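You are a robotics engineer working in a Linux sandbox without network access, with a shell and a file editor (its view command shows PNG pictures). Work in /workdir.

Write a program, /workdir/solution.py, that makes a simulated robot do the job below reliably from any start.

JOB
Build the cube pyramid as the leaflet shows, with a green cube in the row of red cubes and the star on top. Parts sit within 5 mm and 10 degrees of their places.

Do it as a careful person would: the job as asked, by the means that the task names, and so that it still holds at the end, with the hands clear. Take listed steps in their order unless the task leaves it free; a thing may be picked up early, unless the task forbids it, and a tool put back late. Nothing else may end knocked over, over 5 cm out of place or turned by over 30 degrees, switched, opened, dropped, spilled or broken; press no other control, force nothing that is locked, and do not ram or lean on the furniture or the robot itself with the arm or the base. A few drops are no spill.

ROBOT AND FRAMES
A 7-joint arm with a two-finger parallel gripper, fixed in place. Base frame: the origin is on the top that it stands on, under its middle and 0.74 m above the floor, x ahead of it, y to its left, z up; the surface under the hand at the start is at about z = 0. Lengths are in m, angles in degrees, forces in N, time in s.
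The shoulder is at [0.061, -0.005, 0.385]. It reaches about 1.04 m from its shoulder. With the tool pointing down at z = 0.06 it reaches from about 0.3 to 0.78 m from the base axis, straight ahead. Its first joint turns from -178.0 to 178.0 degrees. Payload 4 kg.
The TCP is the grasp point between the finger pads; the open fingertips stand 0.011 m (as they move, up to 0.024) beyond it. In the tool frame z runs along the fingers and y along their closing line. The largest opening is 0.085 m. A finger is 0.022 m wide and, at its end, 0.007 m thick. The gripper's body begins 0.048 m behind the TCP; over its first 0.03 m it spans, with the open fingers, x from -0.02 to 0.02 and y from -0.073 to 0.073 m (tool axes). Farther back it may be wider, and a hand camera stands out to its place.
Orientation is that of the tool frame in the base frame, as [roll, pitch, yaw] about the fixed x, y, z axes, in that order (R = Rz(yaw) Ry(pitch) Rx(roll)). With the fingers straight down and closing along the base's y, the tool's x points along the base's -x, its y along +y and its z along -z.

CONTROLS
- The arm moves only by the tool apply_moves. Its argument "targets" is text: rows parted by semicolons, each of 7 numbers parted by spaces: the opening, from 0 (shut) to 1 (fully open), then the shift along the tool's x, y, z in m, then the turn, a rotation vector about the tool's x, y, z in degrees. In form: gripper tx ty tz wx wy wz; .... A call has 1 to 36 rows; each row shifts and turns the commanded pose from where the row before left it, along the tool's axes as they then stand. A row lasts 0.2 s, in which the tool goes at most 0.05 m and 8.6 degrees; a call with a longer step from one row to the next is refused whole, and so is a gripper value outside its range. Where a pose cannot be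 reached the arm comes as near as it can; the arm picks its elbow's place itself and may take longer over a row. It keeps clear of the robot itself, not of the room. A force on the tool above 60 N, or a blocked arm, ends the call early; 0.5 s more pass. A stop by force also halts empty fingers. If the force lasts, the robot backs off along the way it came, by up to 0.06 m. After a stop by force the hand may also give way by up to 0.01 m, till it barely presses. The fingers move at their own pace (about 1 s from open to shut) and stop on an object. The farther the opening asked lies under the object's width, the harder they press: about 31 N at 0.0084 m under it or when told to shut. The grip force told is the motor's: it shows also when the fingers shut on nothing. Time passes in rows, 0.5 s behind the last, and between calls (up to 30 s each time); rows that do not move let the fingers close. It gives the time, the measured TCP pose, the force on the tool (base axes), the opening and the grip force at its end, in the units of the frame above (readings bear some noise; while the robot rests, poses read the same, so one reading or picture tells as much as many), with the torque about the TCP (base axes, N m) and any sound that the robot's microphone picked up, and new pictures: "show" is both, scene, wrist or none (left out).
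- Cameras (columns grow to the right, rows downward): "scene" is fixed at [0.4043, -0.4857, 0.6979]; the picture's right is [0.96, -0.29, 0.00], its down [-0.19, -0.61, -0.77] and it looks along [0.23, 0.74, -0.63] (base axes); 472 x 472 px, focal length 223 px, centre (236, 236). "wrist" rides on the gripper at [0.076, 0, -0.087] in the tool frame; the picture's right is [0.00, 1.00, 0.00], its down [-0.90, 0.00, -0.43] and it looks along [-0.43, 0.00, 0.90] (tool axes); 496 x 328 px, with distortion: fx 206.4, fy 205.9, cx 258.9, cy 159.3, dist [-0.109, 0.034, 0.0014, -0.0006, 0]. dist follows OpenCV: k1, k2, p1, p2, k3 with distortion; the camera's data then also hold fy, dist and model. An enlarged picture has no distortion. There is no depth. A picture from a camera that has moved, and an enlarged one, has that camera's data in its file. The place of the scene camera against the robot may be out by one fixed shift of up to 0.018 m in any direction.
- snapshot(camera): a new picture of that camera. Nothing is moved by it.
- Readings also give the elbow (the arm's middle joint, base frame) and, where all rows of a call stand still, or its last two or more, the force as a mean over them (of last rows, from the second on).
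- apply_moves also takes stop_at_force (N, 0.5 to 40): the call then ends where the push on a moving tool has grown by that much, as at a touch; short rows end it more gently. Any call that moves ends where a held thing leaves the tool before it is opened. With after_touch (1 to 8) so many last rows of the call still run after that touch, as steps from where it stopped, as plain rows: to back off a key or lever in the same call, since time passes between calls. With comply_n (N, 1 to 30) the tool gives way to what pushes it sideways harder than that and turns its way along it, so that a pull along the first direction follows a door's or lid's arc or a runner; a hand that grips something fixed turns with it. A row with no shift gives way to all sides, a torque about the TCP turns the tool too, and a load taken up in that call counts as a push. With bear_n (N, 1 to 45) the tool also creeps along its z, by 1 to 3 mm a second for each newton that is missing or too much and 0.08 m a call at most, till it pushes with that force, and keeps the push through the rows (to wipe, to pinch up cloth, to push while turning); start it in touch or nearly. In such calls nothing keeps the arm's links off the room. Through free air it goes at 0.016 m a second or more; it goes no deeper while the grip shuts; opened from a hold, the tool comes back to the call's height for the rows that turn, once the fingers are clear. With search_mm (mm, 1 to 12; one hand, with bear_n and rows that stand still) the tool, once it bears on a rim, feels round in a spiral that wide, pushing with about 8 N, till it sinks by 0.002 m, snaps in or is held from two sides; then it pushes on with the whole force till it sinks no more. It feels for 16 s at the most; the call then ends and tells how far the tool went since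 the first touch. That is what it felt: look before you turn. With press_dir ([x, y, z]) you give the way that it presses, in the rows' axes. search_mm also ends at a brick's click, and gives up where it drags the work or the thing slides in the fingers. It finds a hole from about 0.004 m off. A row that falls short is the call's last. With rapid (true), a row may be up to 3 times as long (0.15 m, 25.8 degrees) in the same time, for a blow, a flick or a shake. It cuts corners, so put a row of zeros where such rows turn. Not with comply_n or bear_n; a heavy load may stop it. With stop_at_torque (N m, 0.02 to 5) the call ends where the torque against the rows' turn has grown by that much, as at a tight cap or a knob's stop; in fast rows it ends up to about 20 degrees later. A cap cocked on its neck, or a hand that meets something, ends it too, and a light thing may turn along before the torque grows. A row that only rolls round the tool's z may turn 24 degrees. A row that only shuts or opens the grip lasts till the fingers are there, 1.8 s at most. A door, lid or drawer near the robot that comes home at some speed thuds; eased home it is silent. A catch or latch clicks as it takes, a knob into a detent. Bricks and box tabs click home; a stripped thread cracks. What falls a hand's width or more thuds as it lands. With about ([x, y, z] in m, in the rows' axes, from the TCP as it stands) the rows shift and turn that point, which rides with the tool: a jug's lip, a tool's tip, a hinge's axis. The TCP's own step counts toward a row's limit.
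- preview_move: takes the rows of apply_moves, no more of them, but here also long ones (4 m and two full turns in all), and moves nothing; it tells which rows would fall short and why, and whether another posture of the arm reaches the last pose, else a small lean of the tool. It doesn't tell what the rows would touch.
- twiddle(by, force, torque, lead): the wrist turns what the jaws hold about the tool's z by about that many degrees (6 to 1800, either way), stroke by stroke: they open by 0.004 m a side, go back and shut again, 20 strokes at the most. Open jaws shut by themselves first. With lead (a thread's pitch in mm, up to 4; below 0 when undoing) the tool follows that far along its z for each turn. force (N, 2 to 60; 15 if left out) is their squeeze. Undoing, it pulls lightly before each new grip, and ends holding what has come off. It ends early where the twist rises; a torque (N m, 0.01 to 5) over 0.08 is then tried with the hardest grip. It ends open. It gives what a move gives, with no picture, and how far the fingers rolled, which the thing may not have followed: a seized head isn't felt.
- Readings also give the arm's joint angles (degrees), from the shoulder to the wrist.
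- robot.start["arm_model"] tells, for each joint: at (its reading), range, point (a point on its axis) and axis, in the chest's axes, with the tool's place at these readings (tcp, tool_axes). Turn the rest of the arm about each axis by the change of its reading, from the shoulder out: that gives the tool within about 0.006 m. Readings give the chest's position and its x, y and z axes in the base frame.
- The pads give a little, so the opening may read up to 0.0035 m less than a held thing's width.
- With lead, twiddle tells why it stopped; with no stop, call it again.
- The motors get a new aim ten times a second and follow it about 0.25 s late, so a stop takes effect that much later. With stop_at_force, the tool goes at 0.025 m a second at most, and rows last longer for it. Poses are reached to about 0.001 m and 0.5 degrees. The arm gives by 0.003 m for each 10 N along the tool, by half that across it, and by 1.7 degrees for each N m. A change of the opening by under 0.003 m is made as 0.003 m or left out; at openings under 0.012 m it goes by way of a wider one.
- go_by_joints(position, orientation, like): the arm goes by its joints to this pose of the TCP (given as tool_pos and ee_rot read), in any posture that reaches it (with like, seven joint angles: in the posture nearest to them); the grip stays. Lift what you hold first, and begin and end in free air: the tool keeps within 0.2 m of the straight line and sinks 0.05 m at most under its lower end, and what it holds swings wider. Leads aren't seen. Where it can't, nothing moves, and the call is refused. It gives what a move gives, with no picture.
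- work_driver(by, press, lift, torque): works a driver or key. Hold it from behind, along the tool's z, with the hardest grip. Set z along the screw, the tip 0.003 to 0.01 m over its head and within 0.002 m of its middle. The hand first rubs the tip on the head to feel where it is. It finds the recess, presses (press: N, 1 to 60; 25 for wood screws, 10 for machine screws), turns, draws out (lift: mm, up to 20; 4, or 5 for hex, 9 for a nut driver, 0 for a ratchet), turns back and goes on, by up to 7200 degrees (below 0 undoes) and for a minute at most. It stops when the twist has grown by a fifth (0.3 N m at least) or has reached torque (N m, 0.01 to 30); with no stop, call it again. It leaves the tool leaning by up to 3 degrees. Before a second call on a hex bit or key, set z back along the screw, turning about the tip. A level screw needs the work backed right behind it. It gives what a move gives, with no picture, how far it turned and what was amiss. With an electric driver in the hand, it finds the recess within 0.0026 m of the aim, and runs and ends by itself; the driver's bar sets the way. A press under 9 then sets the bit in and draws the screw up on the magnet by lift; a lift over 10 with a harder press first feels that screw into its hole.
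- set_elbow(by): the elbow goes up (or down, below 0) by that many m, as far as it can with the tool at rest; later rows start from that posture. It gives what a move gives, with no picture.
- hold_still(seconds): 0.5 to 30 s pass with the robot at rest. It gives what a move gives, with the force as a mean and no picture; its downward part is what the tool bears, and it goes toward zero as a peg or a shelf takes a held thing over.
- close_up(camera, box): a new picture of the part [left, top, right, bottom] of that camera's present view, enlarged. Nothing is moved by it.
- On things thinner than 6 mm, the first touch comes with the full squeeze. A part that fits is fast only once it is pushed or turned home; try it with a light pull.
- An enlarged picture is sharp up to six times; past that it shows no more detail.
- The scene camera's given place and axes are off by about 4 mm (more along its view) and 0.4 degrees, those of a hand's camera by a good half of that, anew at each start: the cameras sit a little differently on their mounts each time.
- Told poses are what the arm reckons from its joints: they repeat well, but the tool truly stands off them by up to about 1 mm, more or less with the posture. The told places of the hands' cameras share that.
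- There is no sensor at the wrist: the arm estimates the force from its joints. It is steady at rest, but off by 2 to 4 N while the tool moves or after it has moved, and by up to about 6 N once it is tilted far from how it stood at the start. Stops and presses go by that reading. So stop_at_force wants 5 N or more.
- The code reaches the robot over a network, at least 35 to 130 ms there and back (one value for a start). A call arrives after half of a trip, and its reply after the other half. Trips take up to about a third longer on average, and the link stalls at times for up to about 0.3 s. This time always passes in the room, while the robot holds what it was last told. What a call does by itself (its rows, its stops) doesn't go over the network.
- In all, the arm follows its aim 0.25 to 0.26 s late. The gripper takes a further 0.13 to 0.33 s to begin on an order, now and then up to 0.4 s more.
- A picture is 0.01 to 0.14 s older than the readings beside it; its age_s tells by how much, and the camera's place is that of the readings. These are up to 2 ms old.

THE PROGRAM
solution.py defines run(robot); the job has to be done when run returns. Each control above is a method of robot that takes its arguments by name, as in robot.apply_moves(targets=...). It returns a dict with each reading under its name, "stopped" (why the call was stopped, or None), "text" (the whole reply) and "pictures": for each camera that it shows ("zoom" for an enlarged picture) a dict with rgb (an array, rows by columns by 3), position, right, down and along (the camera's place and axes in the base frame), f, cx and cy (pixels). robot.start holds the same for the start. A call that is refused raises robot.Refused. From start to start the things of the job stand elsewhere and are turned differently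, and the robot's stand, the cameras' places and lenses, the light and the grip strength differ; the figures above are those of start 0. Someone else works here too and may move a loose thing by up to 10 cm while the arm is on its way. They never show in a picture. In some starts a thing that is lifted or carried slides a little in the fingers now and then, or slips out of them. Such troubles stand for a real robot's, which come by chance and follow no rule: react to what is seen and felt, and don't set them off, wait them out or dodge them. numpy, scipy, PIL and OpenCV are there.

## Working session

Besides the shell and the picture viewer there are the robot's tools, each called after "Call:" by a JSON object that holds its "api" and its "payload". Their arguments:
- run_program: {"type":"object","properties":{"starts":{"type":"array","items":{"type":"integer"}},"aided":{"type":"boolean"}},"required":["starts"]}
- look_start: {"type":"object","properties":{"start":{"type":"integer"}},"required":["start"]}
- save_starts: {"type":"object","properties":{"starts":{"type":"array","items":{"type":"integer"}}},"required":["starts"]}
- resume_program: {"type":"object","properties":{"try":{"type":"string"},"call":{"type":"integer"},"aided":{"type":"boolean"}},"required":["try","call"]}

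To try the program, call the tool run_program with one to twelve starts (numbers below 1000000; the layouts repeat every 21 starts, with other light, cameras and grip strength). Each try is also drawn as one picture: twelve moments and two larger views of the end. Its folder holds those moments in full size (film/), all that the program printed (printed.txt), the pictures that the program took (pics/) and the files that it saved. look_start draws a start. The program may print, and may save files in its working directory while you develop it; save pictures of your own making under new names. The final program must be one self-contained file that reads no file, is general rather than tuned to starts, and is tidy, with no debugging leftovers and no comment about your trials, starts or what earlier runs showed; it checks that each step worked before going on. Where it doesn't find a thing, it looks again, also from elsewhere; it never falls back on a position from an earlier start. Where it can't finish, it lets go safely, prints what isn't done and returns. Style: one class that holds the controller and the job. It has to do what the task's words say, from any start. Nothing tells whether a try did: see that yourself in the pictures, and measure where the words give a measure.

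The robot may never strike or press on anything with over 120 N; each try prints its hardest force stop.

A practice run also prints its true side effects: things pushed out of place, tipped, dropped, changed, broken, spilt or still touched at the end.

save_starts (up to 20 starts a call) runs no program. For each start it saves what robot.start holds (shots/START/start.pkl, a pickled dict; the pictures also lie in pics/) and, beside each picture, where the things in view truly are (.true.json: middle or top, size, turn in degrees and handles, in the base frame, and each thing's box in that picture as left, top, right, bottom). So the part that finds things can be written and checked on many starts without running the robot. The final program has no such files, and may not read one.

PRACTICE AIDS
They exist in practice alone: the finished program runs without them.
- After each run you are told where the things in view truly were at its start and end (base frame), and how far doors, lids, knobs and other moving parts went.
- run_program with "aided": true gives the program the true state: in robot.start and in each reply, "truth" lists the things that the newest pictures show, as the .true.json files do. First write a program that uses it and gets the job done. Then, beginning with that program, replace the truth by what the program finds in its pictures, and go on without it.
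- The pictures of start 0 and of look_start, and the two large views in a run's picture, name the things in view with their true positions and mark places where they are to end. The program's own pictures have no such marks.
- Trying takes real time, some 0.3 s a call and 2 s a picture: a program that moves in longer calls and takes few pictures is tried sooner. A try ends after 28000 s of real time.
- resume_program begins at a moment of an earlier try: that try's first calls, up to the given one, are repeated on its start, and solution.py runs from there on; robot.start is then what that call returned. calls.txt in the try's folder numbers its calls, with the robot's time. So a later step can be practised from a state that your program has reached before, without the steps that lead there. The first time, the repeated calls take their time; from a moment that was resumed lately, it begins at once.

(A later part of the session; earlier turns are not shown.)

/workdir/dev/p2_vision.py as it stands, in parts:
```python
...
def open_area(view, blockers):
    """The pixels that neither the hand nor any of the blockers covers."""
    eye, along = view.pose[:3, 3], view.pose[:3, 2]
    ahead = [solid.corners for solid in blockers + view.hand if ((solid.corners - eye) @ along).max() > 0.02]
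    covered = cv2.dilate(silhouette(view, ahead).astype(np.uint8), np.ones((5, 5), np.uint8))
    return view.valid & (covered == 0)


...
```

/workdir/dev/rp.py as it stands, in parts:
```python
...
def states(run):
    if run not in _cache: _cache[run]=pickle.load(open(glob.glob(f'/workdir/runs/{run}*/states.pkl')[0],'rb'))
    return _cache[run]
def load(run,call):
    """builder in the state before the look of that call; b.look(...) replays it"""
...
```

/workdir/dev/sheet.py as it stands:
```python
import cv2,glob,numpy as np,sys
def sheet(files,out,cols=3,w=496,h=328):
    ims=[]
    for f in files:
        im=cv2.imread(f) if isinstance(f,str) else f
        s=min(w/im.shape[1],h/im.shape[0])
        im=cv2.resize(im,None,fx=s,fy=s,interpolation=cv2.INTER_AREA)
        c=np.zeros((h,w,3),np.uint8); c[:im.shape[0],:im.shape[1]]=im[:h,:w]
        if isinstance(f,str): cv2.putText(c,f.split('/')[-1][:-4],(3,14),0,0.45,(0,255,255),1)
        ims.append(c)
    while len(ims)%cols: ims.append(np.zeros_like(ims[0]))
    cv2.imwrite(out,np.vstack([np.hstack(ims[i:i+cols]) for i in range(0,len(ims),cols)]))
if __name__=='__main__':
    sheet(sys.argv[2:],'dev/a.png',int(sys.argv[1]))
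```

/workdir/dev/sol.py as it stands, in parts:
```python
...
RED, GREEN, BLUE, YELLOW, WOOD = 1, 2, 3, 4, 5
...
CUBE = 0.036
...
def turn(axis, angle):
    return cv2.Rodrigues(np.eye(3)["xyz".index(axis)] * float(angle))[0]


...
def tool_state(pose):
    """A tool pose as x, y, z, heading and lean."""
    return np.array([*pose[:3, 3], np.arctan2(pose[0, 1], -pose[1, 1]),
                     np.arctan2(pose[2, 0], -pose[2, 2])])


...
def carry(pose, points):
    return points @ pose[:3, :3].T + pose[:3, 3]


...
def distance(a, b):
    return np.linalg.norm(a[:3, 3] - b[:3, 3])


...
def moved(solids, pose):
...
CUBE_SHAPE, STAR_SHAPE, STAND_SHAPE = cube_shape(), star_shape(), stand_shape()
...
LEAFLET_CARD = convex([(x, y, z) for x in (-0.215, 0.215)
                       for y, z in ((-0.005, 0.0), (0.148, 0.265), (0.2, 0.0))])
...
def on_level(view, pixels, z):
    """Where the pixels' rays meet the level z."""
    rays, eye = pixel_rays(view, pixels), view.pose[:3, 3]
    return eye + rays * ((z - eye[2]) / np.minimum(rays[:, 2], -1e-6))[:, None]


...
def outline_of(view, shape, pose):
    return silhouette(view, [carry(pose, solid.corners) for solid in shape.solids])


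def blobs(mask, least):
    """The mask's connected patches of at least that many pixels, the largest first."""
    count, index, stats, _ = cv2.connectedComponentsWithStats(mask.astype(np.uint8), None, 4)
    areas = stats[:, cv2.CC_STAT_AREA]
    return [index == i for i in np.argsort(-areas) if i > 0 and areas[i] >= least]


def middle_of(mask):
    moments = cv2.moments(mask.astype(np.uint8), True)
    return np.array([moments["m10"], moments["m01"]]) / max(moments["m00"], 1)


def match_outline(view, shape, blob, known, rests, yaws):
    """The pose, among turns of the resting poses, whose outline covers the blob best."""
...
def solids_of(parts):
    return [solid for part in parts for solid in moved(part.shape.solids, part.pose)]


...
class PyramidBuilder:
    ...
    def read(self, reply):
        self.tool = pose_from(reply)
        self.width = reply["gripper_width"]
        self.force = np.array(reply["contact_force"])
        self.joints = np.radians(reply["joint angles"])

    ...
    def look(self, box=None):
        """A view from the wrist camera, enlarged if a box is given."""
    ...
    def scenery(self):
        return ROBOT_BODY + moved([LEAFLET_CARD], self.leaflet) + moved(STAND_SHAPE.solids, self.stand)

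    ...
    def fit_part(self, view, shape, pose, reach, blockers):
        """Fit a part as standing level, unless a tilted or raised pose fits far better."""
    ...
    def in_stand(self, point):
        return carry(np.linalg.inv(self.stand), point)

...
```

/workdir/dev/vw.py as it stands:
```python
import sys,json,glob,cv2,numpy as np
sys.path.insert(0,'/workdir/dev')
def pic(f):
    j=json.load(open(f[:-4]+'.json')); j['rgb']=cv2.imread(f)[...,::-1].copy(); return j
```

```bash
cd /workdir/runs; for s in 2 8; do echo == $s; grep -E "RELEASED|CAL" 015_start$s/log.txt | cut -c1-150;  grep -B14 -A3 -m1 "TROUBLE" 015_start$s/log.txt | cut -c1-200; grep JAM 015_start$s/log.txt | cut -c1-150; done
```

```text
== 2
[21 32s] CAL mount [1.9, -0.5, -3.2] [-1.5, 0.6, -1.0] stand [395.9, -113.3] -45.05 leaflet [550.9, 10.0, 0.0] yaw -46.9 tilt 0.0
[40 62s]   RELEASED seen [125.9, -174.7, 18.0] -2.3 tilt 0.0 span 0.19 filled 0
[61 88s]   RELEASED seen [-73.8, -0.1, 54.0] 0.1 tilt 0.0 span 0.2 filled 1
[84 118s]   RELEASED seen [-37.0, -0.1, 54.0] 0.7 tilt 0.0 span 0.2 filled 2
[106 146s]   RELEASED seen [73.5, 0.2, 54.0] -0.5 tilt 0.0 span 0.2 filled 3
[126 176s]   RELEASED seen [37.0, 0.2, 54.0] -0.4 tilt 0.0 span 0.2 filled 4
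[210 272s]   RELEASED seen [225.5, 0.9, 18.0] 15.7 tilt 0.0 span 0.2 filled 4
[132 187s]  move 1  [340.1, -149.9, 33.0] [21.2, 5.3] err [0.5, 0.1, -0.5] j [-25, 50, 10, 134, 60, -14, -7] w 36.0 f [0.5, 0.5, -1.3]
[133 189s]  move 6  [337.5, -151.3, 111.0] [21.2, 5.2] err [1.1, -0.1, -0.5] j [-54, 39, -28, 134, 60, 15, -6] w 36.0 f [-0.2, 1.6, 0.1]
[133 189s] PLACE green cube 3 of row 1
[135 192s]  move 13  [352.8, -155.6, 119.9] [-45.0, 5.0] err [-0.2, -0.3, -0.1] j [-33, 34, -8, 133, 36, 10, -54] w 36.0 f [0.4, -0.2, -1.4]
[136 192s]   grip [-0.4, -0.1, 15.0] change [0.2, -0.1, 0.0] [ 0.  -0.1 -0. ] share 0.97 43 free [-0.3, -0.1, 14.9] 0.9 
[136 192s]   rim 0.98 57 mount [1.4, 0.1, -3.0] [0.7, 1.6, 2.0] stand [396.5, -113.2] -45.06
[137 194s]  move 5  [394.6, -111.0, 119.8] [-45.0, 5.0] err [-0.1, 0.5, -0.2] j [-23, 35, -9, 129, 32, 14, -60] w 36.0 f [0.0, -0.3, -0.4]
[138 194s]   grip [-0.1, -0.0, 14.9] change [0.3, 0.1, -0.2] [-0. -0.  0.] share 1.0 47 free [0.2, -0.0, 14.6] 1.4 
[138 194s]   rim 1.0 26 mount [1.4, 0.2, -3.0] [1.0, 1.6, 1.9] stand [396.3, -113.4] -45.05
[139 196s]  move 3  [395.5, -111.7, 119.8] [-44.9, 5.0] err [1.1, -0.1, -0.0] j [-22, 36, -8, 128, 32, 14, -60] w 36.0 f [0.6, -0.4, -0.1]
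[140 197s]  move 3  [394.1, -111.8, 119.8] [-44.9, 5.0] err [-0.3, -0.2, -0.0] j [-22, 35, -8, 128, 32, 14, -60] w 36.0 f [0.7, -0.3, -0.3]
[141 198s] STOPPED stopped in row 6: the force on the tool changed by as much as was asked; the commanded pose now lies on the row's line, as far along as the tool got [1.8, -0.3, 1.1]
[141 198s]  move 9 F [394.2, -112.5, 104.7] [-45.0, 5.0] err [-0.0, -0.8, 26.4] j [-20, 38, -5, 129, 33, 11, -61] w 36.0 f [1.8, -0.3, 1.1]
[141 198s]   lower JAM to 9.5 at [-0.3, -1.0, 35.9] in stand [-0.9, -0.9, 89.9] f [1.8, -0.3, 1.1] [0.11, 0.18, -0.04]
[141 198s] TROUBLE in place the green cube 3 of row 1 met something above its place
[142 200s]  move 5  [392.5, -110.1, 154.6] [-45.4, 5.2] err [-0.2, -0.0, -0.1] j [-27, 30, -14, 128, 28, 20, -56] w 36.0 f [0.4, -0.1, -0.3]
[142 200s] PLACE green cube 3 of row 1
[144 202s]  move 6  [352.7, -155.2, 120.3] [-44.9, 5.1] err [-0.2, -0.3, 0.5] j [-32, 34, -7, 133, 34, 10, -52] w 36.0 f [1.1, 0.3, 0.7]
[141 198s]   lower JAM to 9.5 at [-0.3, -1.0, 35.9] in stand [-0.9, -0.9, 89.9] f [1.8, -0.3, 1.1] [0.11, 0.18, -0.04]
[148 205s]   lower JAM to 9.5 at [1.1, 0.3, 35.4] in stand [-0.8, 0.9, 89.4] f [0.9, 0.5, 2.6] [0.07, -0.03, -0.05]
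[155 213s]   lower JAM to 9.5 at [0.5, -0.4, 34.7] in stand [-0.8, 0.1, 88.7] f [0.6, 1.3, -0.8] [-0.18, -0.04, -0.14]
[163 221s]   lower JAM to 9.5 at [0.4, -0.0, 35.0] in stand [-1.1, 0.2, 89.0] f [0.8, 0.2, 1.7] [0.03, 0.11, -0.05]
[171 229s]   lower JAM to 9.5 at [-0.1, -0.7, 34.7] in stand [-0.9, -0.5, 88.7] f [0.8, 0.7, 1.5] [0.02, 0.27, -0.18]
[178 236s]   lower JAM to 9.5 at [0.0, -1.3, 34.7] in stand [-0.4, -0.9, 88.7] f [0.0, -0.2, 0.6] [-0.07, -0.18, -0.27]
[186 245s]   lower JAM to 9.5 at [0.6, -0.3, 36.6] in stand [-0.6, 0.2, 90.6] f [0.7, -0.3, 0.1] [0.0, 0.05, -0.15]
[193 252s]   lower JAM to 9.5 at [0.8, -0.0, 36.0] in stand [-0.7, 0.5, 90.0] f [2.1, 1.6, -0.5] [-0.2, 0.16, -0.1]
[200 259s]   lower JAM to 9.5 at [0.7, 0.2, 36.2] in stand [-0.9, 0.6, 90.2] f [2.4, -0.8, 0.8] [0.29, 0.26, -0.16]
== 8
[21 32s] CAL mount [0.2, 0.9, 1.9] [2.8, 0.4, -0.1] stand [466.8, 254.6] 45.21 leaflet [271.9, 383.8, 0.0] yaw 46.6 tilt 0.0
[37 62s]   RELEASED seen [-175.3, -124.1, 18.0] -38.7 tilt 0.0 span 0.19 filled 0
[59 88s]   RELEASED seen [-74.0, -0.4, 54.0] 0.8 tilt 0.0 span 0.19 filled 1
[79 114s]   RELEASED seen [-36.5, 0.1, 54.0] 0.1 tilt 0.0 span 0.19 filled 2
[100 140s]   RELEASED seen [73.7, -0.1, 54.0] 0.1 tilt 0.0 span 0.19 filled 3
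[123 169s]   RELEASED seen [36.8, 0.3, 54.0] -0.0 tilt 0.0 span 0.19 filled 4
[202 257s]   RELEASED seen [-49.2, -124.8, 18.0] -28.8 tilt 0.0 span 0.19 filled 4
[127 174s]  move 3  [448.8, 345.3, 112.3] [99.9, -9.6] err [-0.0, 0.0, 0.5] j [26, 58, -37, 84, 45, 61, 22] w 56.1 f [2.0, -0.3, -0.1]
[128 178s]  move 16 F [450.2, 337.4, 33.3] [99.9, -10.2] err [0.2, -1.2, -0.5] j [28, 66, -33, 84, 50, 54, 18] w 56.1 f [1.5, -1.1, 1.5]
[129 180s]  move 1  [450.2, 337.4, 33.4] [99.9, -10.1] err [0.2, -1.2, -0.4] j [28, 66, -33, 84, 50, 54, 18] w 36.0 f [0.5, 0.5, 0.0]
[130 181s]  move 6  [448.9, 345.2, 112.2] [99.9, -10.1] err [0.1, -0.1, 0.4] j [27, 59, -37, 83, 45, 61, 22] w 36.0 f [1.1, 0.4, -1.0]
[130 181s] PLACE green cube 3 of row 1
[132 184s]  move 11  [425.6, 297.5, 120.0] [45.3, -10.1] err [0.3, -0.6, -0.4] j [23, 53, -29, 89, 28, 56, -17] w 36.0 f [2.4, -0.3, 0.5]
[133 184s]   grip [1.7, 0.1, 15.2] change [0.5, 0.1, -0.2] [-0. -0.  0.] share 0.98 38 free [1.7, 0.2, 15.2] 0.1 
[133 184s]   rim 0.98 53 mount [-0.1, 0.7, 2.1] [2.1, 1.0, 2.5] stand [467.1, 254.4] 45.12
[134 186s]  move 5  [467.1, 254.0, 119.8] [45.3, -10.2] err [0.2, -0.3, -0.5] j [17, 54, -29, 87, 29, 57, -11] w 36.0 f [-0.5, 2.6, 0.9]
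[135 186s]   grip [1.7, -0.1, 15.2] change [-0.1, -0.2, 0.0] [ 0.   0.1 -0. ] share 0.95 43 free [1.7, -0.1, 15.0] 1.0 
[135 186s]   rim 0.89 25 mount [-0.1, 0.6, 2.1] [1.9, 1.0, 2.6] stand [467.1, 254.4] 45.13
[136 188s] STOPPED stopped in row 6: the force on the tool changed by as much as was asked; the commanded pose now lies on the row's line, as far along as the tool got [0.7, 1.1, -0.2]
[136 188s]  move 9 F [468.1, 254.7, 104.4] [45.3, -10.1] err [1.1, 0.6, 25.4] j [17, 55, -28, 87, 30, 56, -11] w 36.0 f [0.7, 1.1, -0.2]
[136 188s]   lower JAM to 9.5 at [0.9, 0.2, 35.1] in stand [-0.1, -0.5, 89.1] f [0.7, 1.1, -0.2] [0.04, 0.05, 0.41]
[136 188s] TROUBLE in place the green cube 3 of row 1 met something above its place
[137 190s]  move 5  [470.2, 257.4, 155.2] [45.3, -10.1] err [0.0, 0.1, 0.8] j [17, 51, -30, 85, 27, 62, -9] w 36.0 f [1.4, -1.8, -2.9]
[137 190s] PLACE green cube 3 of row 1
[139 191s]  move 6  [510.4, 212.8, 120.7] [45.0, -10.0] err [0.0, 0.0, 0.4] j [12, 55, -27, 83, 29, 59, -4] w 36.0 f [-0.4, 0.6, -0.8]
[136 188s]   lower JAM to 9.5 at [0.9, 0.2, 35.1] in stand [-0.1, -0.5, 89.1] f [0.7, 1.1, -0.2] [0.04, 0.05, 0.41]
[143 195s]   lower JAM to 9.5 at [0.1, 0.2, 34.5] in stand [-0.3, 0.1, 88.5] f [2.2, 0.2, 0.9] [0.09, 0.23, 0.29]
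[150 202s]   lower JAM to 9.5 at [-0.0, 1.0, 33.7] in stand [-0.1, 0.8, 87.7] f [0.2, 1.4, -0.1] [-0.17, -0.03, 0.34]
[157 209s]   lower JAM to 9.5 at [1.2, 1.0, 35.7] in stand [0.9, -0.2, 89.7] f [1.1, 0.0, -0.2] [0.12, 0.2, 0.26]
[164 216s]   lower JAM to 9.5 at [1.2, 1.0, 35.9] in stand [0.8, -0.1, 89.9] f [0.8, 1.0, 1.0] [-0.03, 0.13, 0.33]
[171 224s]   lower JAM to 9.5 at [0.3, 0.8, 35.5] in stand [0.0, 0.4, 89.5] f [0.9, -0.5, -0.7] [0.18, -0.03, 0.25]
[178 231s]   lower JAM to 9.5 at [-0.3, 0.6, 35.6] in stand [-0.3, 0.6, 89.6] f [-0.5, -1.3, 2.0] [0.25, -0.09, 0.22]
[185 238s]   lower JAM to 9.5 at [0.3, 1.0, 34.9] in stand [0.4, 0.5, 88.9] f [0.3, -1.2, 1.4] [0.23, 0.11, 0.2]
[192 245s]   lower JAM to 9.5 at [0.5, 0.4, 35.1] in stand [0.2, -0.1, 89.1] f [1.6, -0.6, 0.7] [-0.05, 0.07, 0.3]
```

```bash
cd /workdir/runs; grep -E "TROUBLE|SEARCH|NEW|GONE|MOVED|CAL|SET DOWN|SLID|JAM|PREVIEW" 015_start6/log.txt | cut -c1-150 | head -40; for s in 1 3 4 5 7 9 10; do echo == $s; grep -E "TROUBLE|SEARCH|GONE|MOVED|SET DOWN|JAM|PREVIEW|END" 015_start$s/log.txt | cut -c1-130; grep -c SLID 015_start$s/log.txt; done
```

```text
[21 32s] CAL mount [1.5, -2.9, -2.7] [-2.3, -4.6, -3.6] stand [410.2, 200.0] 0.07 leaflet [424.8, 423.4, 0.0] yaw -4.1 tilt 0.0
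[21 32s]   NEW 14
[21 32s]   NEW yellow@[755.7, 146.4, 18.0] yaw -3.0 tilt 0.0
[21 32s] SEARCH missing 2
[24 38s]   NEW red@[117.8, 310.4, 18.0] yaw 24.4 tilt 0.0
[313 448s]   grip [0.1, 0.1, 16.9] change [-0.9, -0.1, 1.1] [ 0.1  0.5 -0. ] share 0.91 39 free [0.1, 0.1, 16.9] 0.0 SLID
[348 497s]   grip [-0.1, -0.0, 22.3] change [-0.1, -0.0, 7.4] [ 0.   0.1 -0. ] share 0.98 40 free [-0.1, -0.0, 22.3] 0.0 SLID
[350 498s]   grip [0.0, -0.0, 22.2] change [0.1, 0.0, -0.1] [0. 1. 0.] share 0.95 45 free [0.1, 0.0, 22.2] 0.5 SLID
[356 506s] SEARCH missing 1
[398 580s] TROUBLE in choose no part is found for the star
[398 580s] SEARCH missing 1
[440 653s] TROUBLE in choose no part is found for the star
[440 653s] SEARCH missing 1
[482 726s] TROUBLE in choose no part is found for the star
[482 726s] SEARCH missing 1
[494 746s]   NEW yellow*@[793.6, 142.1, 26.8] yaw 28.7 tilt 82.8
[497 752s]   GONE yellow@[757.3, 145.1, 18.0] yaw -5.2 tilt 0.0
[497 752s]   GONE yellow*@[793.6, 142.1, 26.8] yaw 28.7 tilt 82.8
[497 752s]   NEW yellow*@[761.6, 145.3, 31.5] yaw 171.9 tilt 0.0
== 1
[321 448s]   lower JAM to 4.0 at [0.4, 0.4, 6.9] in stand [-0.1, 1.4, 246.4] f [1.3, -0.4, 10.0] [-0.1, 0.28, -0.02]
[325 452s]   lower JAM to 4.0 at [0.2, 0.7, 7.4] in stand [0.4, 1.6, 246.9] f [-0.6, -2.5, 9.5] [0.3, -0.13, -0.07]
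[337 462s] END real 342 cpu 25
0
== 3
[21 31s] SEARCH missing 1
[39 63s]   GONE yellow@[644.3, 140.0, 18.0] yaw 37.0 tilt 0.0
[256 352s]   GONE blue@[-8.1, 274.1, 18.0] yaw 87.0 tilt 0.0
[349 492s]   lower JAM to 4.0 at [0.3, 0.4, 7.1] in stand [0.6, 0.6, 246.6] f [-1.7, 1.0, 6.4] [-0.32, -0.04, 0.14]
[353 499s]   lower JAM to 4.0 at [0.2, 0.5, 6.8] in stand [1.2, 0.7, 246.3] f [-1.6, 2.0, 6.2] [-0.49, 0.2, -0.04]
[370 519s] END real 402 cpu 44
2
== 4
[21 33s] SEARCH missing 2
[39 66s]   GONE yellow@[748.6, 251.6, 18.0] yaw 81.1 tilt 0.0
[154 236s]   GONE yellow@[555.9, 204.2, 18.0] yaw -2.2 tilt 0.0
[190 290s]   GONE yellow@[556.4, 205.7, 18.0] yaw -2.5 tilt 0.0
[374 550s]   lower JAM to 4.0 at [0.2, 0.5, 7.0] in stand [0.2, 1.4, 246.5] f [-0.2, 1.0, 7.3] [-0.22, 0.26, 0.11]
[386 562s] END real 420 cpu 27
0
== 5
[28 48s] SET DOWN
[40 63s]   GONE green@[110.8, 357.3, 18.0] yaw 0.0 tilt 0.0
[146 205s]   MOVED blue@[9.9, 238.4, 18.0] yaw -5.9 tilt 0.0 5.0
[160 227s]   lower JAM to -1.0 at [0.2, 0.3, 3.5] in stand [-56.0, 0.3, 93.5] f [-1.2, -0.5, 1.4] [0.09, -0.08, 0.19]
[170 243s] SET DOWN
[366 512s] END real 386 cpu 27
10
== 7
[21 32s] SEARCH missing 1
[27 44s]   GONE yellow*@[500.5, 316.3, 31.5] yaw 79.4 tilt 0.0
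[124 172s]   GONE yellow*@[502.9, 402.1, 31.5] yaw 82.7 tilt 0.0
[333 464s]   lower JAM to 4.0 at [0.2, 0.1, 6.8] in stand [0.3, 0.4, 246.3] f [-2.2, -0.7, 7.3] [-0.15, -0.21, 0.31]
[340 471s]   lower JAM to 4.0 at [-0.4, 0.3, 6.8] in stand [0.3, 0.5, 246.3] f [-0.8, -0.8, 7.9] [-0.25, 0.06, 0.16]
[352 483s] END real 372 cpu 24
0
== 9
[325 469s]   lower JAM to 4.0 at [0.8, 0.8, 7.2] in stand [0.5, 0.7, 246.7] f [-2.6, -1.0, 5.8] [0.07, -0.09, 0.08]
[331 475s]   lower JAM to 4.0 at [0.6, 0.6, 6.7] in stand [0.9, 0.4, 246.2] f [-2.6, 0.6, 7.7] [-0.04, -0.05, 0.01]
[342 485s] END real 379 cpu 28
0
== 10
[28 48s] SET DOWN
[34 62s] TROUBLE in follow the part slipped out of the fingers
[34 62s] SEARCH missing 1
[44 77s] SET DOWN
[369 506s] END real 385 cpu 34
5
```

```bash
cd /workdir/dev; cat > t25.py <<'E'
from rp import *
np.set_printoptions(suppress=True,linewidth=200)
run=sys.argv[1]; lo,hi=int(sys.argv[2]),int(sys.argv[3]); last=None
for s in states(run):
    if lo<=s['call']<=hi:
        inv=np.linalg.inv(s['stand'])
        q=sorted([tuple((carry(inv,p['pose'][:3,3])*1e3).round(1).tolist()) for p in s['parts'] if p['pose'][2,3]>.04],key=lambda t:(t[2],t[0]))
        print(s['call'],[t[:2] for t in q][-5:], 'tool',(carry(inv,s['tool'][:3,3])*1e3).round(0), np.degrees(tool_state(s['tool'])[3:]).round())
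E
python3 t25.py 015_start2 100 150; python3 t25.py 015_start8 110 150; python3 rp.py 015_start2 1.6 126 136 138 145; cp a.png b.png;  python3 rp.py 015_start8 1.6 133 135; python3 -c "
import cv2,numpy as np
a,b=cv2.imread('a.png'),cv2.imread('b.png'); cv2.imwrite('a.png',np.vstack([b,a]))"
```

```text
106 [(-73.5, -0.4), (-36.7, -0.1), (74.0, 0.3)] tool [ 73.  -0. 146.] [-45.   0.]
109 [(-73.5, -0.4), (-37.5, -1.3), (73.5, 0.2)] tool [-347.  190.  111.] [93.  0.]
116 [(-73.5, -0.4), (-37.5, -1.3), (73.5, 0.2)] tool [ 38.  60. 120.] [-45.  -0.]
118 [(-74.3, -0.2), (-38.2, -1.1), (72.7, 0.5)] tool [ 34.   0. 123.] [-45.  -1.]
120 [(-73.8, -0.4), (-37.8, -1.2), (73.5, 0.3)] tool [35. -0. 81.] [-45.  -1.]
126 [(-73.8, -0.4), (-37.8, -1.2), (73.7, 0.2), (37.3, 0.0)] tool [ 38.  -0. 149.] [-45.  -2.]
129 [(-73.8, -0.4), (-40.1, -1.3), (37.0, 0.2), (74.4, 0.3)] tool [-15. -69. 112.] [21.  5.]
136 [(-73.8, -0.4), (-40.1, -1.3), (37.0, 0.2), (74.4, 0.3)] tool [ -1. -60. 120.] [-45.   5.]
138 [(-73.9, -0.7), (-40.2, -1.7), (37.0, -0.4), (74.4, -0.4)] tool [ -3.   0. 120.] [-45.   5.]
145 [(-73.8, -0.3), (-40.1, -1.4), (37.3, 0.1), (74.4, -0.1)] tool [ -1. -60. 120.] [-45.   5.]
147 [(-73.8, -0.5), (-40.1, -1.6), (37.3, -0.3), (74.4, -0.5)] tool [ -2.  -0. 120.] [-45.   5.]
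110 [(-73.4, 0.0), (-38.0, 1.4), (73.7, -0.1)] tool [ 37. -60. 120.] [45. -0.]
112 [(-73.4, -0.4), (-38.0, 0.9), (73.7, -0.7)] tool [ 35.   0. 120.] [45.  0.]
115 [(-73.4, -0.1), (-38.0, 1.2), (74.0, -0.6)] tool [35.  0. 78.] [45.  0.]
123 [(37.0, 0.5), (-73.6, -0.2), (-38.1, 1.2), (73.7, -0.7)] tool [ 37.   1. 146.] [45.  0.]
126 [(-73.6, -0.2), (-38.9, 1.5), (36.8, 0.3), (74.1, -0.7)] tool [ 51.  77. 112.] [ 99. -10.]
133 [(-73.6, -0.2), (-38.9, 1.5), (36.8, 0.3), (74.1, -0.7)] tool [  1.  59. 120.] [ 45. -10.]
135 [(-73.6, 0.4), (-38.9, 2.0), (36.8, 0.7), (74.1, -0.3)] tool [ -0.  -0. 120.] [ 45. -10.]
140 [(-73.6, 0.3), (-38.9, 1.9), (37.2, 0.4), (74.0, -0.4)] tool [  1. -60. 121.] [ 45. -10.]
142 [(-73.6, -0.4), (-39.0, 1.2), (37.1, -0.4), (74.0, -1.2)] tool [ -0.   0. 120.] [ 45. -10.]
147 [(-73.6, -0.4), (-38.9, 1.2), (37.8, -0.2), (74.0, -1.2)] tool [  1. -60. 121.] [ 45. -10.]
149 [(-73.6, -0.4), (-38.9, 1.2), (37.8, -0.2), (74.1, -1.2)] tool [  0.  -0. 120.] [ 45. -10.]
```

View /workdir/dev/a.png

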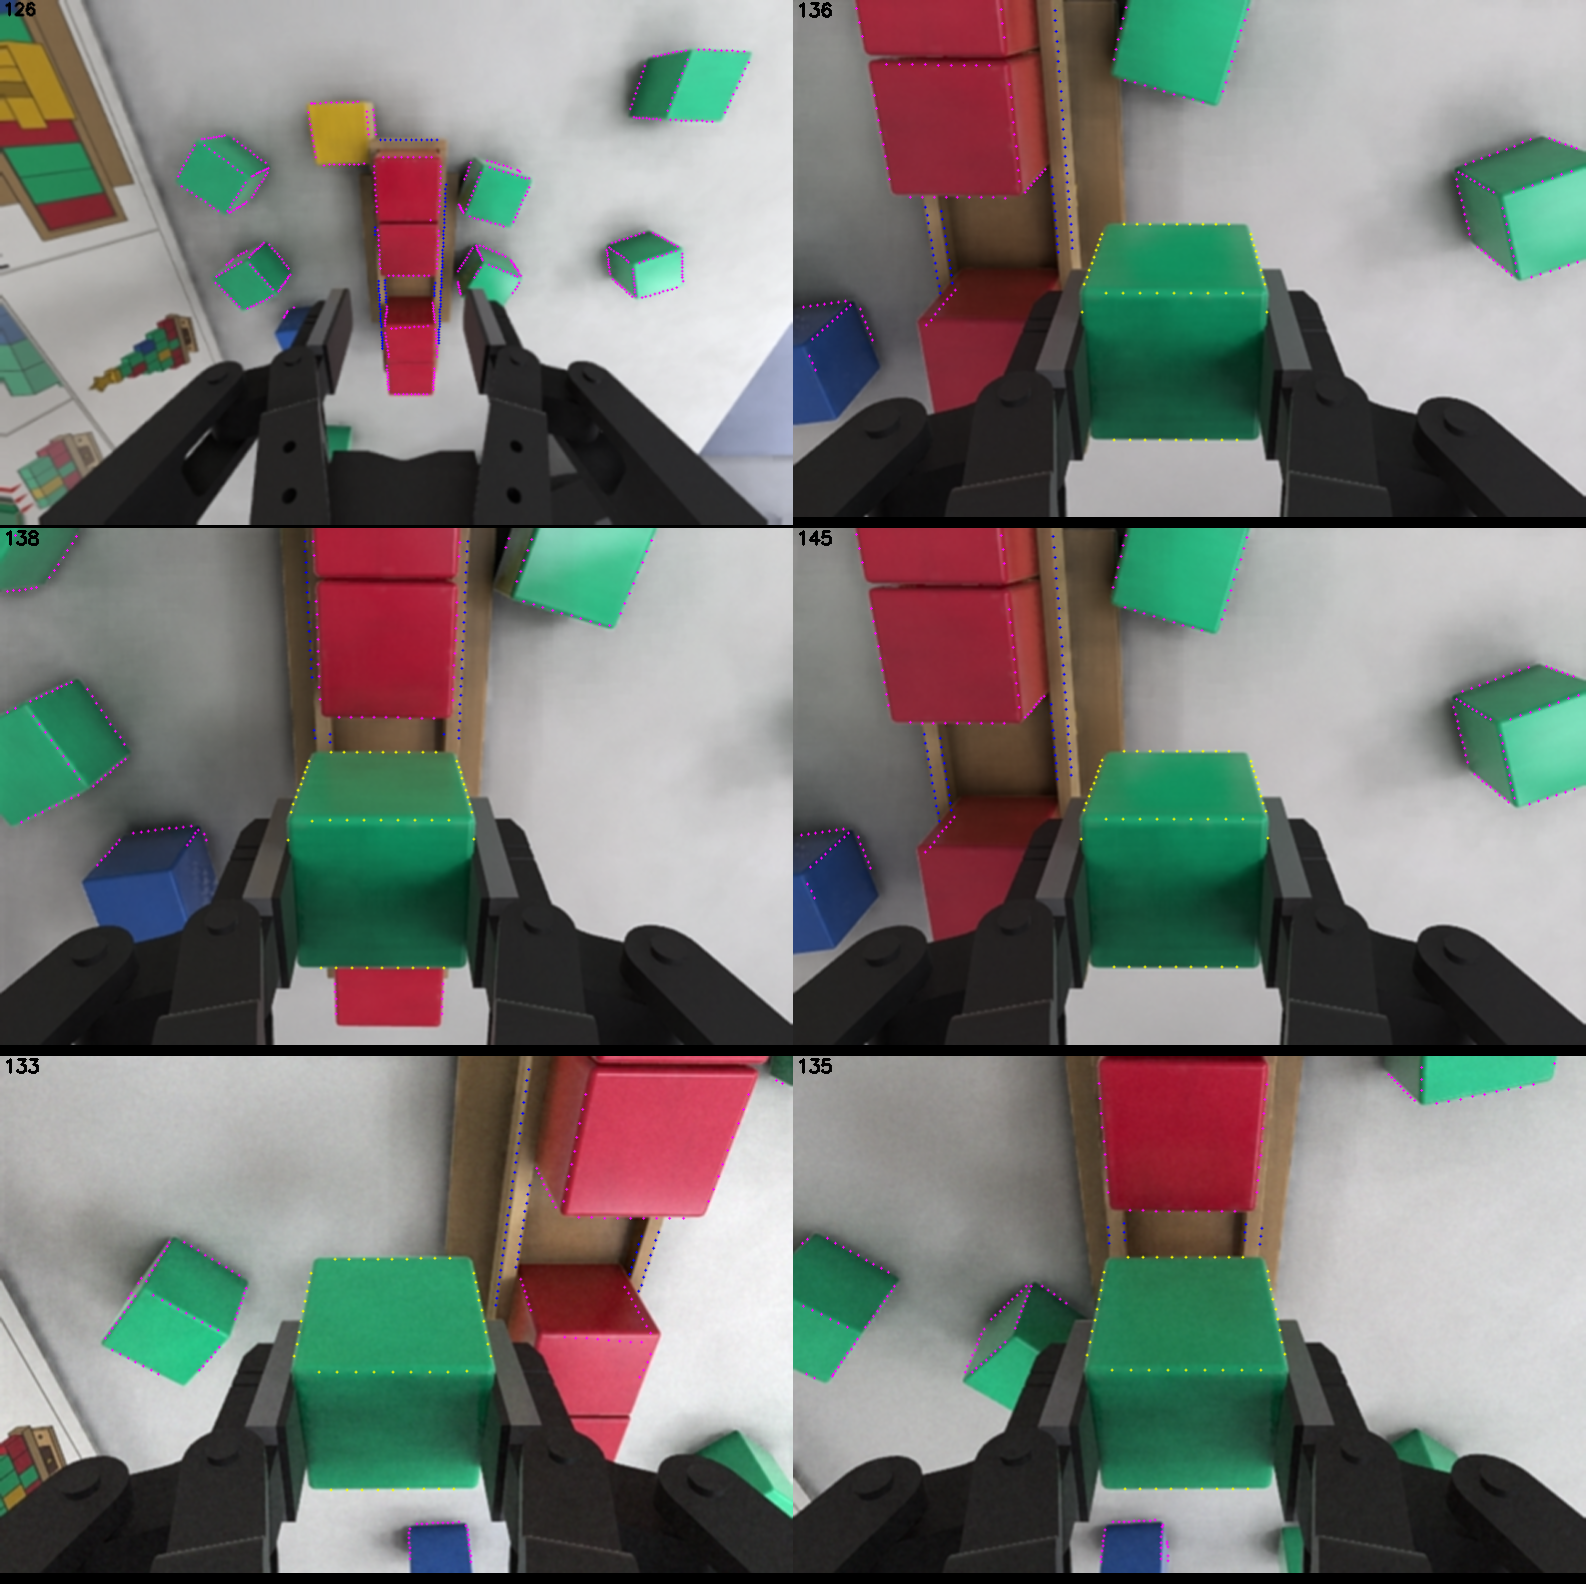

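```bash
cd /workdir/dev; cat > t26.py <<'E'
from rp import *
import re,ast
np.set_printoptions(suppress=True,linewidth=200)
for d in sorted(glob.glob(f'/workdir/runs/{sys.argv[1]}*')):
    run=d.split('/')[-1]; L=open(d+'/log.txt').read().split('\n')
    i=[k for k,l in enumerate(L) if 'PLACE star' in l]
    if not i: continue
    sts=pickle.load(open(d+'/states.pkl','rb')); out=[]
    for l in L[i[0]:]:
        m=re.match(r'\[(\d+) .*lower (\w+) to (\S+) at (\[.*?\]) in stand (\[.*?\]) f (\[.*?\]) (\[.*?\])',l)
        if m and float(m[3])<5:
            c=int(m[1]); s=[s for s in sts if s['call']<=c][-1]
            top=max((p for p in s['parts']),key=lambda p:p['pose'][2,3])
            h=tool_state(s['tool'])[3]; Rh=turn('z',h)
            star=carry(s['stand'],np.array(ast.literal_eval(m[5]))/1e3)
            out.append(f"{m[2]} {((star-top['pose'][:3,3])@Rh*1e3)[:2].round(1)} f{(np.array(ast.literal_eval(m[6]))@Rh).round(0)} t{(np.array(ast.literal_eval(m[7]))@Rh)[:2].round(2)}")
    print(run,'lean',np.degrees(tool_state(s['tool'])[4]).round(),'grip',(s['held']['grip'][:3,3]*1e3).round(1)); print('   '+'\n   '.join(out))
E
python3 t26.py 015; python3 t26.py 013; sed -n '/\[15[0-9] /p;/\[16[0-3] /p' ../runs/015_start5/log.txt | cut -c1-190
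```

```text
015_start1 lean 0.0 grip [-0.6  0.1 18.6]
   JAM [0.4 0.5] f[ 1. -0. 10.] t[-0.1   0.28]
   JAM [0.9 0.7] f[-1. -2. 10.] t[ 0.3  -0.13]
   ok [-0.7 -0.2] f[-1. -1.  1.] t[ 0.1  -0.13]
   ok [-0.5  0.1] f[0. 1. 2.] t[-0.01 -0.04]
015_start10 lean -0.0 grip [-0.1  0.1 18.9]
   ok [ 0.1 -0.3] f[ 1. -2. -1.] t[0.33 0.22]
   ok [ 0.3 -0. ] f[ 1. -1.  2.] t[0.18 0.3 ]
015_start3 lean -0.0 grip [-0.4  0.1 19.5]
   JAM [0.2 0.4] f[-2.  1.  6.] t[-0.32 -0.04]
   JAM [0.9 0.5] f[-2.  2.  6.] t[-0.49  0.2 ]
   ok [-0.5  0.5] f[-1.  1.  1.] t[-0.22 -0.  ]
   ok [-1.  1.] f[-0.  2.  2.] t[-0.33  0.06]
015_start4 lean 0.0 grip [-1.  -0.  18.7]
   JAM [0.2 0.4] f[-0.  1.  7.] t[-0.22  0.26]
   ok [-0.   0.1] f[3. 0. 2.] t[-0.14  0.54]
   ok [0.5 0.1] f[2. 1. 3.] t[-0.26  0.34]
015_start5 lean 0.0 grip [-0.5  0.  24.1]
   ok [-0.3  0.2] f[-2. -2.  2.] t[ 0.33 -0.32]
   ok [-0.5  0.2] f[-0. -1.  2.] t[ 0.29 -0.  ]
015_start6 lean 0.0 grip [ 0.1 -0.  19.3]
   ok [-0.5 -0. ] f[-1.  1.  1.] t[-0.09 -0.28]
   ok [ 0. -0.] f[-0.  2.  2.] t[-0.1  -0.31]
015_start7 lean -0.0 grip [-0.1  0.  18.7]
   JAM [0.2 0.2] f[-2. -1.  7.] t[-0.15 -0.21]
   JAM [0.2 0.2] f[-1. -1.  8.] t[-0.25  0.06]
   ok [-0.8 -0.3] f[-0. -0. -0.] t[-0.15 -0.19]
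   ok [-0.6 -0. ] f[-1.  1. -0.] t[-0.23 -0.32]
015_start9 lean -0.0 grip [-0.2  0.  19. ]
   JAM [0.8 0.9] f[-3. -1.  6.] t[ 0.07 -0.09]
   JAM [1.2 0.6] f[-3.  1.  8.] t[-0.04 -0.05]
   ok [-1.   0.3] f[-1. -0. -2.] t[ 0.17 -0.13]
   ok [-0.6  0.3] f[-1.  1. -2.] t[ 0.02 -0.19]
013_start0 lean 5.0 grip [-0.6  0.  18. ]
   ok [-0.2  0.8] f[-0.  2.  2.] t[-0.18  0.01]
   ok [0.3 1. ] f[-1.  2.  5.] t[-0.06 -0.11]
[150 214s]  move 6  [329.2, 364.1, 110.9] [93.0, -0.3] err [0.2, 0.7, -0.1] j [42, 45, -17, 105, 23, 34, 19] w 36.1 f [-1.5, -1.3, 0.4]
[150 214s] PLACE green cube 1 of row 2
[152 217s]  move 16  [303.1, 309.6, 156.3] [0.4, -0.3] err [-0.4, -0.3, -0.2] j [55, 34, 6, 116, -6, 31, -45] w 36.1 f [-0.6, -0.8, 2.0]
[153 217s]   grip [0.1, 0.1, 15.4] change [0.3, 0.1, -0.1] [ 0. -0.  0.] share 0.98 39 free [0.1, 0.1, 15.4] 0.2 
[154 219s]  move 5  [303.4, 250.2, 156.8] [-0.1, 0.2] err [0.0, 0.2, 0.4] j [50, 30, 6, 124, -6, 26, -40] w 36.1 f [-3.3, -1.1, 0.7]
[155 219s]   grip [0.1, 0.0, 15.4] change [0.0, -0.1, -0.0] [-0.   0.1 -0. ] share 0.92 42 free [-0.1, 0.0, 15.5] 1.8 
[156 222s]  move 10 F [302.9, 249.4, 108.7] [-0.2, 0.1] err [-0.5, -0.7, 0.4] j [49, 37, 4, 126, -7, 17, -39] w 36.1 f [-0.8, -2.1, 0.6]
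[156 222s]   lower ok to 3.0 at [-0.5, -0.6, 3.3] in stand [-56.7, -0.6, 93.3] f [-0.8, -2.1, 0.6] [0.32, 0.0, 0.24]
[157 223s]  move 3  [303.0, 249.4, 109.1] [-0.2, -0.3] err [-0.4, -0.5, 1.2] j [47, 37, 3, 126, -7, 17, -38] w 36.1 f [0.0, -1.3, 0.2]
[158 224s]  move 3  [303.2, 249.4, 109.0] [0.4, -0.2] err [-0.2, -0.5, 1.1] j [48, 38, 3, 125, -7, 18, -38] w 36.1 f [-0.9, -1.0, 2.2]
[159 225s]  move 3  [303.4, 250.3, 108.8] [0.3, -0.2] err [-0.0, 0.4, 0.9] j [48, 38, 4, 125, -7, 18, -39] w 36.1 f [-0.9, -2.3, 4.7]
[160 227s] STOPPED stopped in row 3: the force on the tool changed by as much as was asked; the commanded pose now lies on the row's line, as far along as the tool got [-1.2, -0.5, 1.4]
[160 227s]  move 3 F [303.7, 250.2, 108.9] [0.3, -0.3] err [0.3, 0.1, 4.8] j [48, 38, 3, 125, -7, 18, -38] w 36.1 f [-1.2, -0.5, 1.4]
[160 227s]   lower JAM to -1.0 at [0.2, 0.3, 3.5] in stand [-56.0, 0.3, 93.5] f [-1.2, -0.5, 1.4] [0.09, -0.08, 0.19]
[161 228s]  move 1  [303.7, 250.2, 108.8] [0.3, -0.3] err [0.3, 0.1, -0.1] j [48, 38, 3, 125, -7, 18, -38] w 49.8 f [-1.2, -0.2, 0.1]
[162 230s]  move 6  [303.3, 250.2, 187.1] [-0.1, -0.1] err [-0.2, -0.1, 0.2] j [50, 26, 6, 122, -5, 32, -40] w 49.8 f [-1.2, -2.4, 1.5]
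[163 230s]   RELEASED seen [-56.0, 0.3, 90.0] 0.6 tilt 0.0 span 0.2 filled 6
[163 230s] PICK blue@[9.9, 238.4, 18.0] yaw -5.9 tilt 0.0 for None
```

```bash
cd /workdir/dev; grep -n "yellow" ../runs/015_start4/log.txt | grep -E "NEW|GONE" | cut -c1-110; grep -n "yellow" ../runs/015_start3/log.txt | grep -E "NEW|GONE" | cut -c1-110; cat > t27.py <<'E'
from rp import *
import json
np.set_printoptions(suppress=True,linewidth=200)
# all yellow blobs in plain views before the pyramid has a yellow cube: compare shape scores
ims=[]
for d in sorted(glob.glob(f'/workdir/runs/{sys.argv[1]}*')):
    run=d.split('/')[-1]+'/'; s0=int(run[:-1].split('start')[1])
    tr=[t for f in glob.glob(f'/workdir/shots/{s0}/pics/*.true.json') for t in json.load(open(f))['things'] if 'star' in t['name']][0]['centre']
    sts=pickle.load(open(d+'/states.pkl','rb')); ref=[s for s in sts if s['parts']][0]
    for s in [s for s in sts if s['call']<int(sys.argv[2]) and not s['held']]:
        if s['stand'] is not None and not s['parts']: continue
        b=load(run,s['call']); b.stand,b.leaflet,b.mount=ref['stand'],ref['leaflet'],ref['mount']; v=b.look()
        b.parts=[p for p in b.parts if p.colour!=YELLOW]
        known=open_area(v,moved([LEAFLET_CARD],b.leaflet)); least=0.15*(CUBE*v.f/v.pose[2,3])**2
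        for blob in blobs((v.labels==YELLOW)&known,least)[:3]:
            at=on_level(v,middle_of(blob),.025)[0]
            if abs(b.in_stand(at)[0])>.55 or abs(b.in_stand(at)[1])>.3: continue
            k=known&(blob|(v.labels==0)); res=[]
            for shape,rests in ((CUBE_SHAPE,CUBE_SHAPE.rests),(STAR_SHAPE,STAR_SHAPE.rests[:1]),(STAR_SHAPE,STAR_SHAPE.rests[1:])):
                sh,pose=match_outline(v,shape,blob,k,rests,np.radians(np.arange(0,360 if len(rests)>1 else 360/shape.symmetry,10)))
                if pose is None: res.append('none'); continue
                span=distance(v.pose,pose); f=b.fit_part(v,shape,pose,0.002+0.006*span,b.scenery()+solids_of(b.parts))
                o=outline_of(v,shape,f.pose)&k
                res.append((round(sh,2),round(float(f.share),2),round(np.count_nonzero(o&blob)/np.count_nonzero(o|blob),2)))
            isstar=np.linalg.norm(at[:2]-tr[:2])<.03
            if 'none' in res: continue
            old=np.argmax([res[0][0],res[1][0],res[2][0]-.05]); new=np.argmax([r[1]*.5+r[2]-.1*(i==2) for i,r in enumerate(res)])
            if old!=isstar or new!=isstar: print(run,s['call'],'STAR' if isstar else 'cube','span',round(span,2),blob.sum(),res,'old',old,'new',new)
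E
sed -i 's#f./workdir/runs/{run}\*/#f"/workdir/runs/{run.rstrip(chr(47))}/#; ' rp.py; grep -n "runs/" rp.py
```

```text
14:[21 33s]   NEW yellow@[748.6, 251.6, 18.0] yaw 81.1 tilt 0.0
23:[39 66s]   GONE yellow@[748.6, 251.6, 18.0] yaw 81.1 tilt 0.0
24:[39 66s]   NEW yellow@[755.1, 256.3, 18.0] yaw 55.4 tilt 0.0
143:[154 236s]   GONE yellow@[555.9, 204.2, 18.0] yaw -2.2 tilt 0.0
144:[154 236s]   NEW yellow@[556.4, 205.7, 18.0] yaw -2.5 tilt 0.0
186:[190 290s]   GONE yellow@[556.4, 205.7, 18.0] yaw -2.5 tilt 0.0
187:[190 290s]   NEW yellow*@[559.9, 202.7, 31.5] yaw -2.7 tilt 0.0
15:[21 31s]   NEW yellow@[785.7, 278.7, 18.0] yaw 70.9 tilt 0.0
23:[39 63s]   GONE yellow@[644.3, 140.0, 18.0] yaw 37.0 tilt 0.0
24:[39 63s]   NEW yellow*@[648.1, 137.8, 31.5] yaw 41.3 tilt 0.0
12:    if run not in _cache: _cache[run]=pickle.load(open(glob.glob(f"/workdir/runs/{run.rstrip(chr(47))}/states.pkl')[0],'rb'))
17:    fs=sorted((f for f in glob.glob(f"/workdir/runs/{run.rstrip(chr(47))}/pics/*.png') if 'scene' not in f),key=lambda f:int(f.split('/')[-1].split('_')[0]))
```

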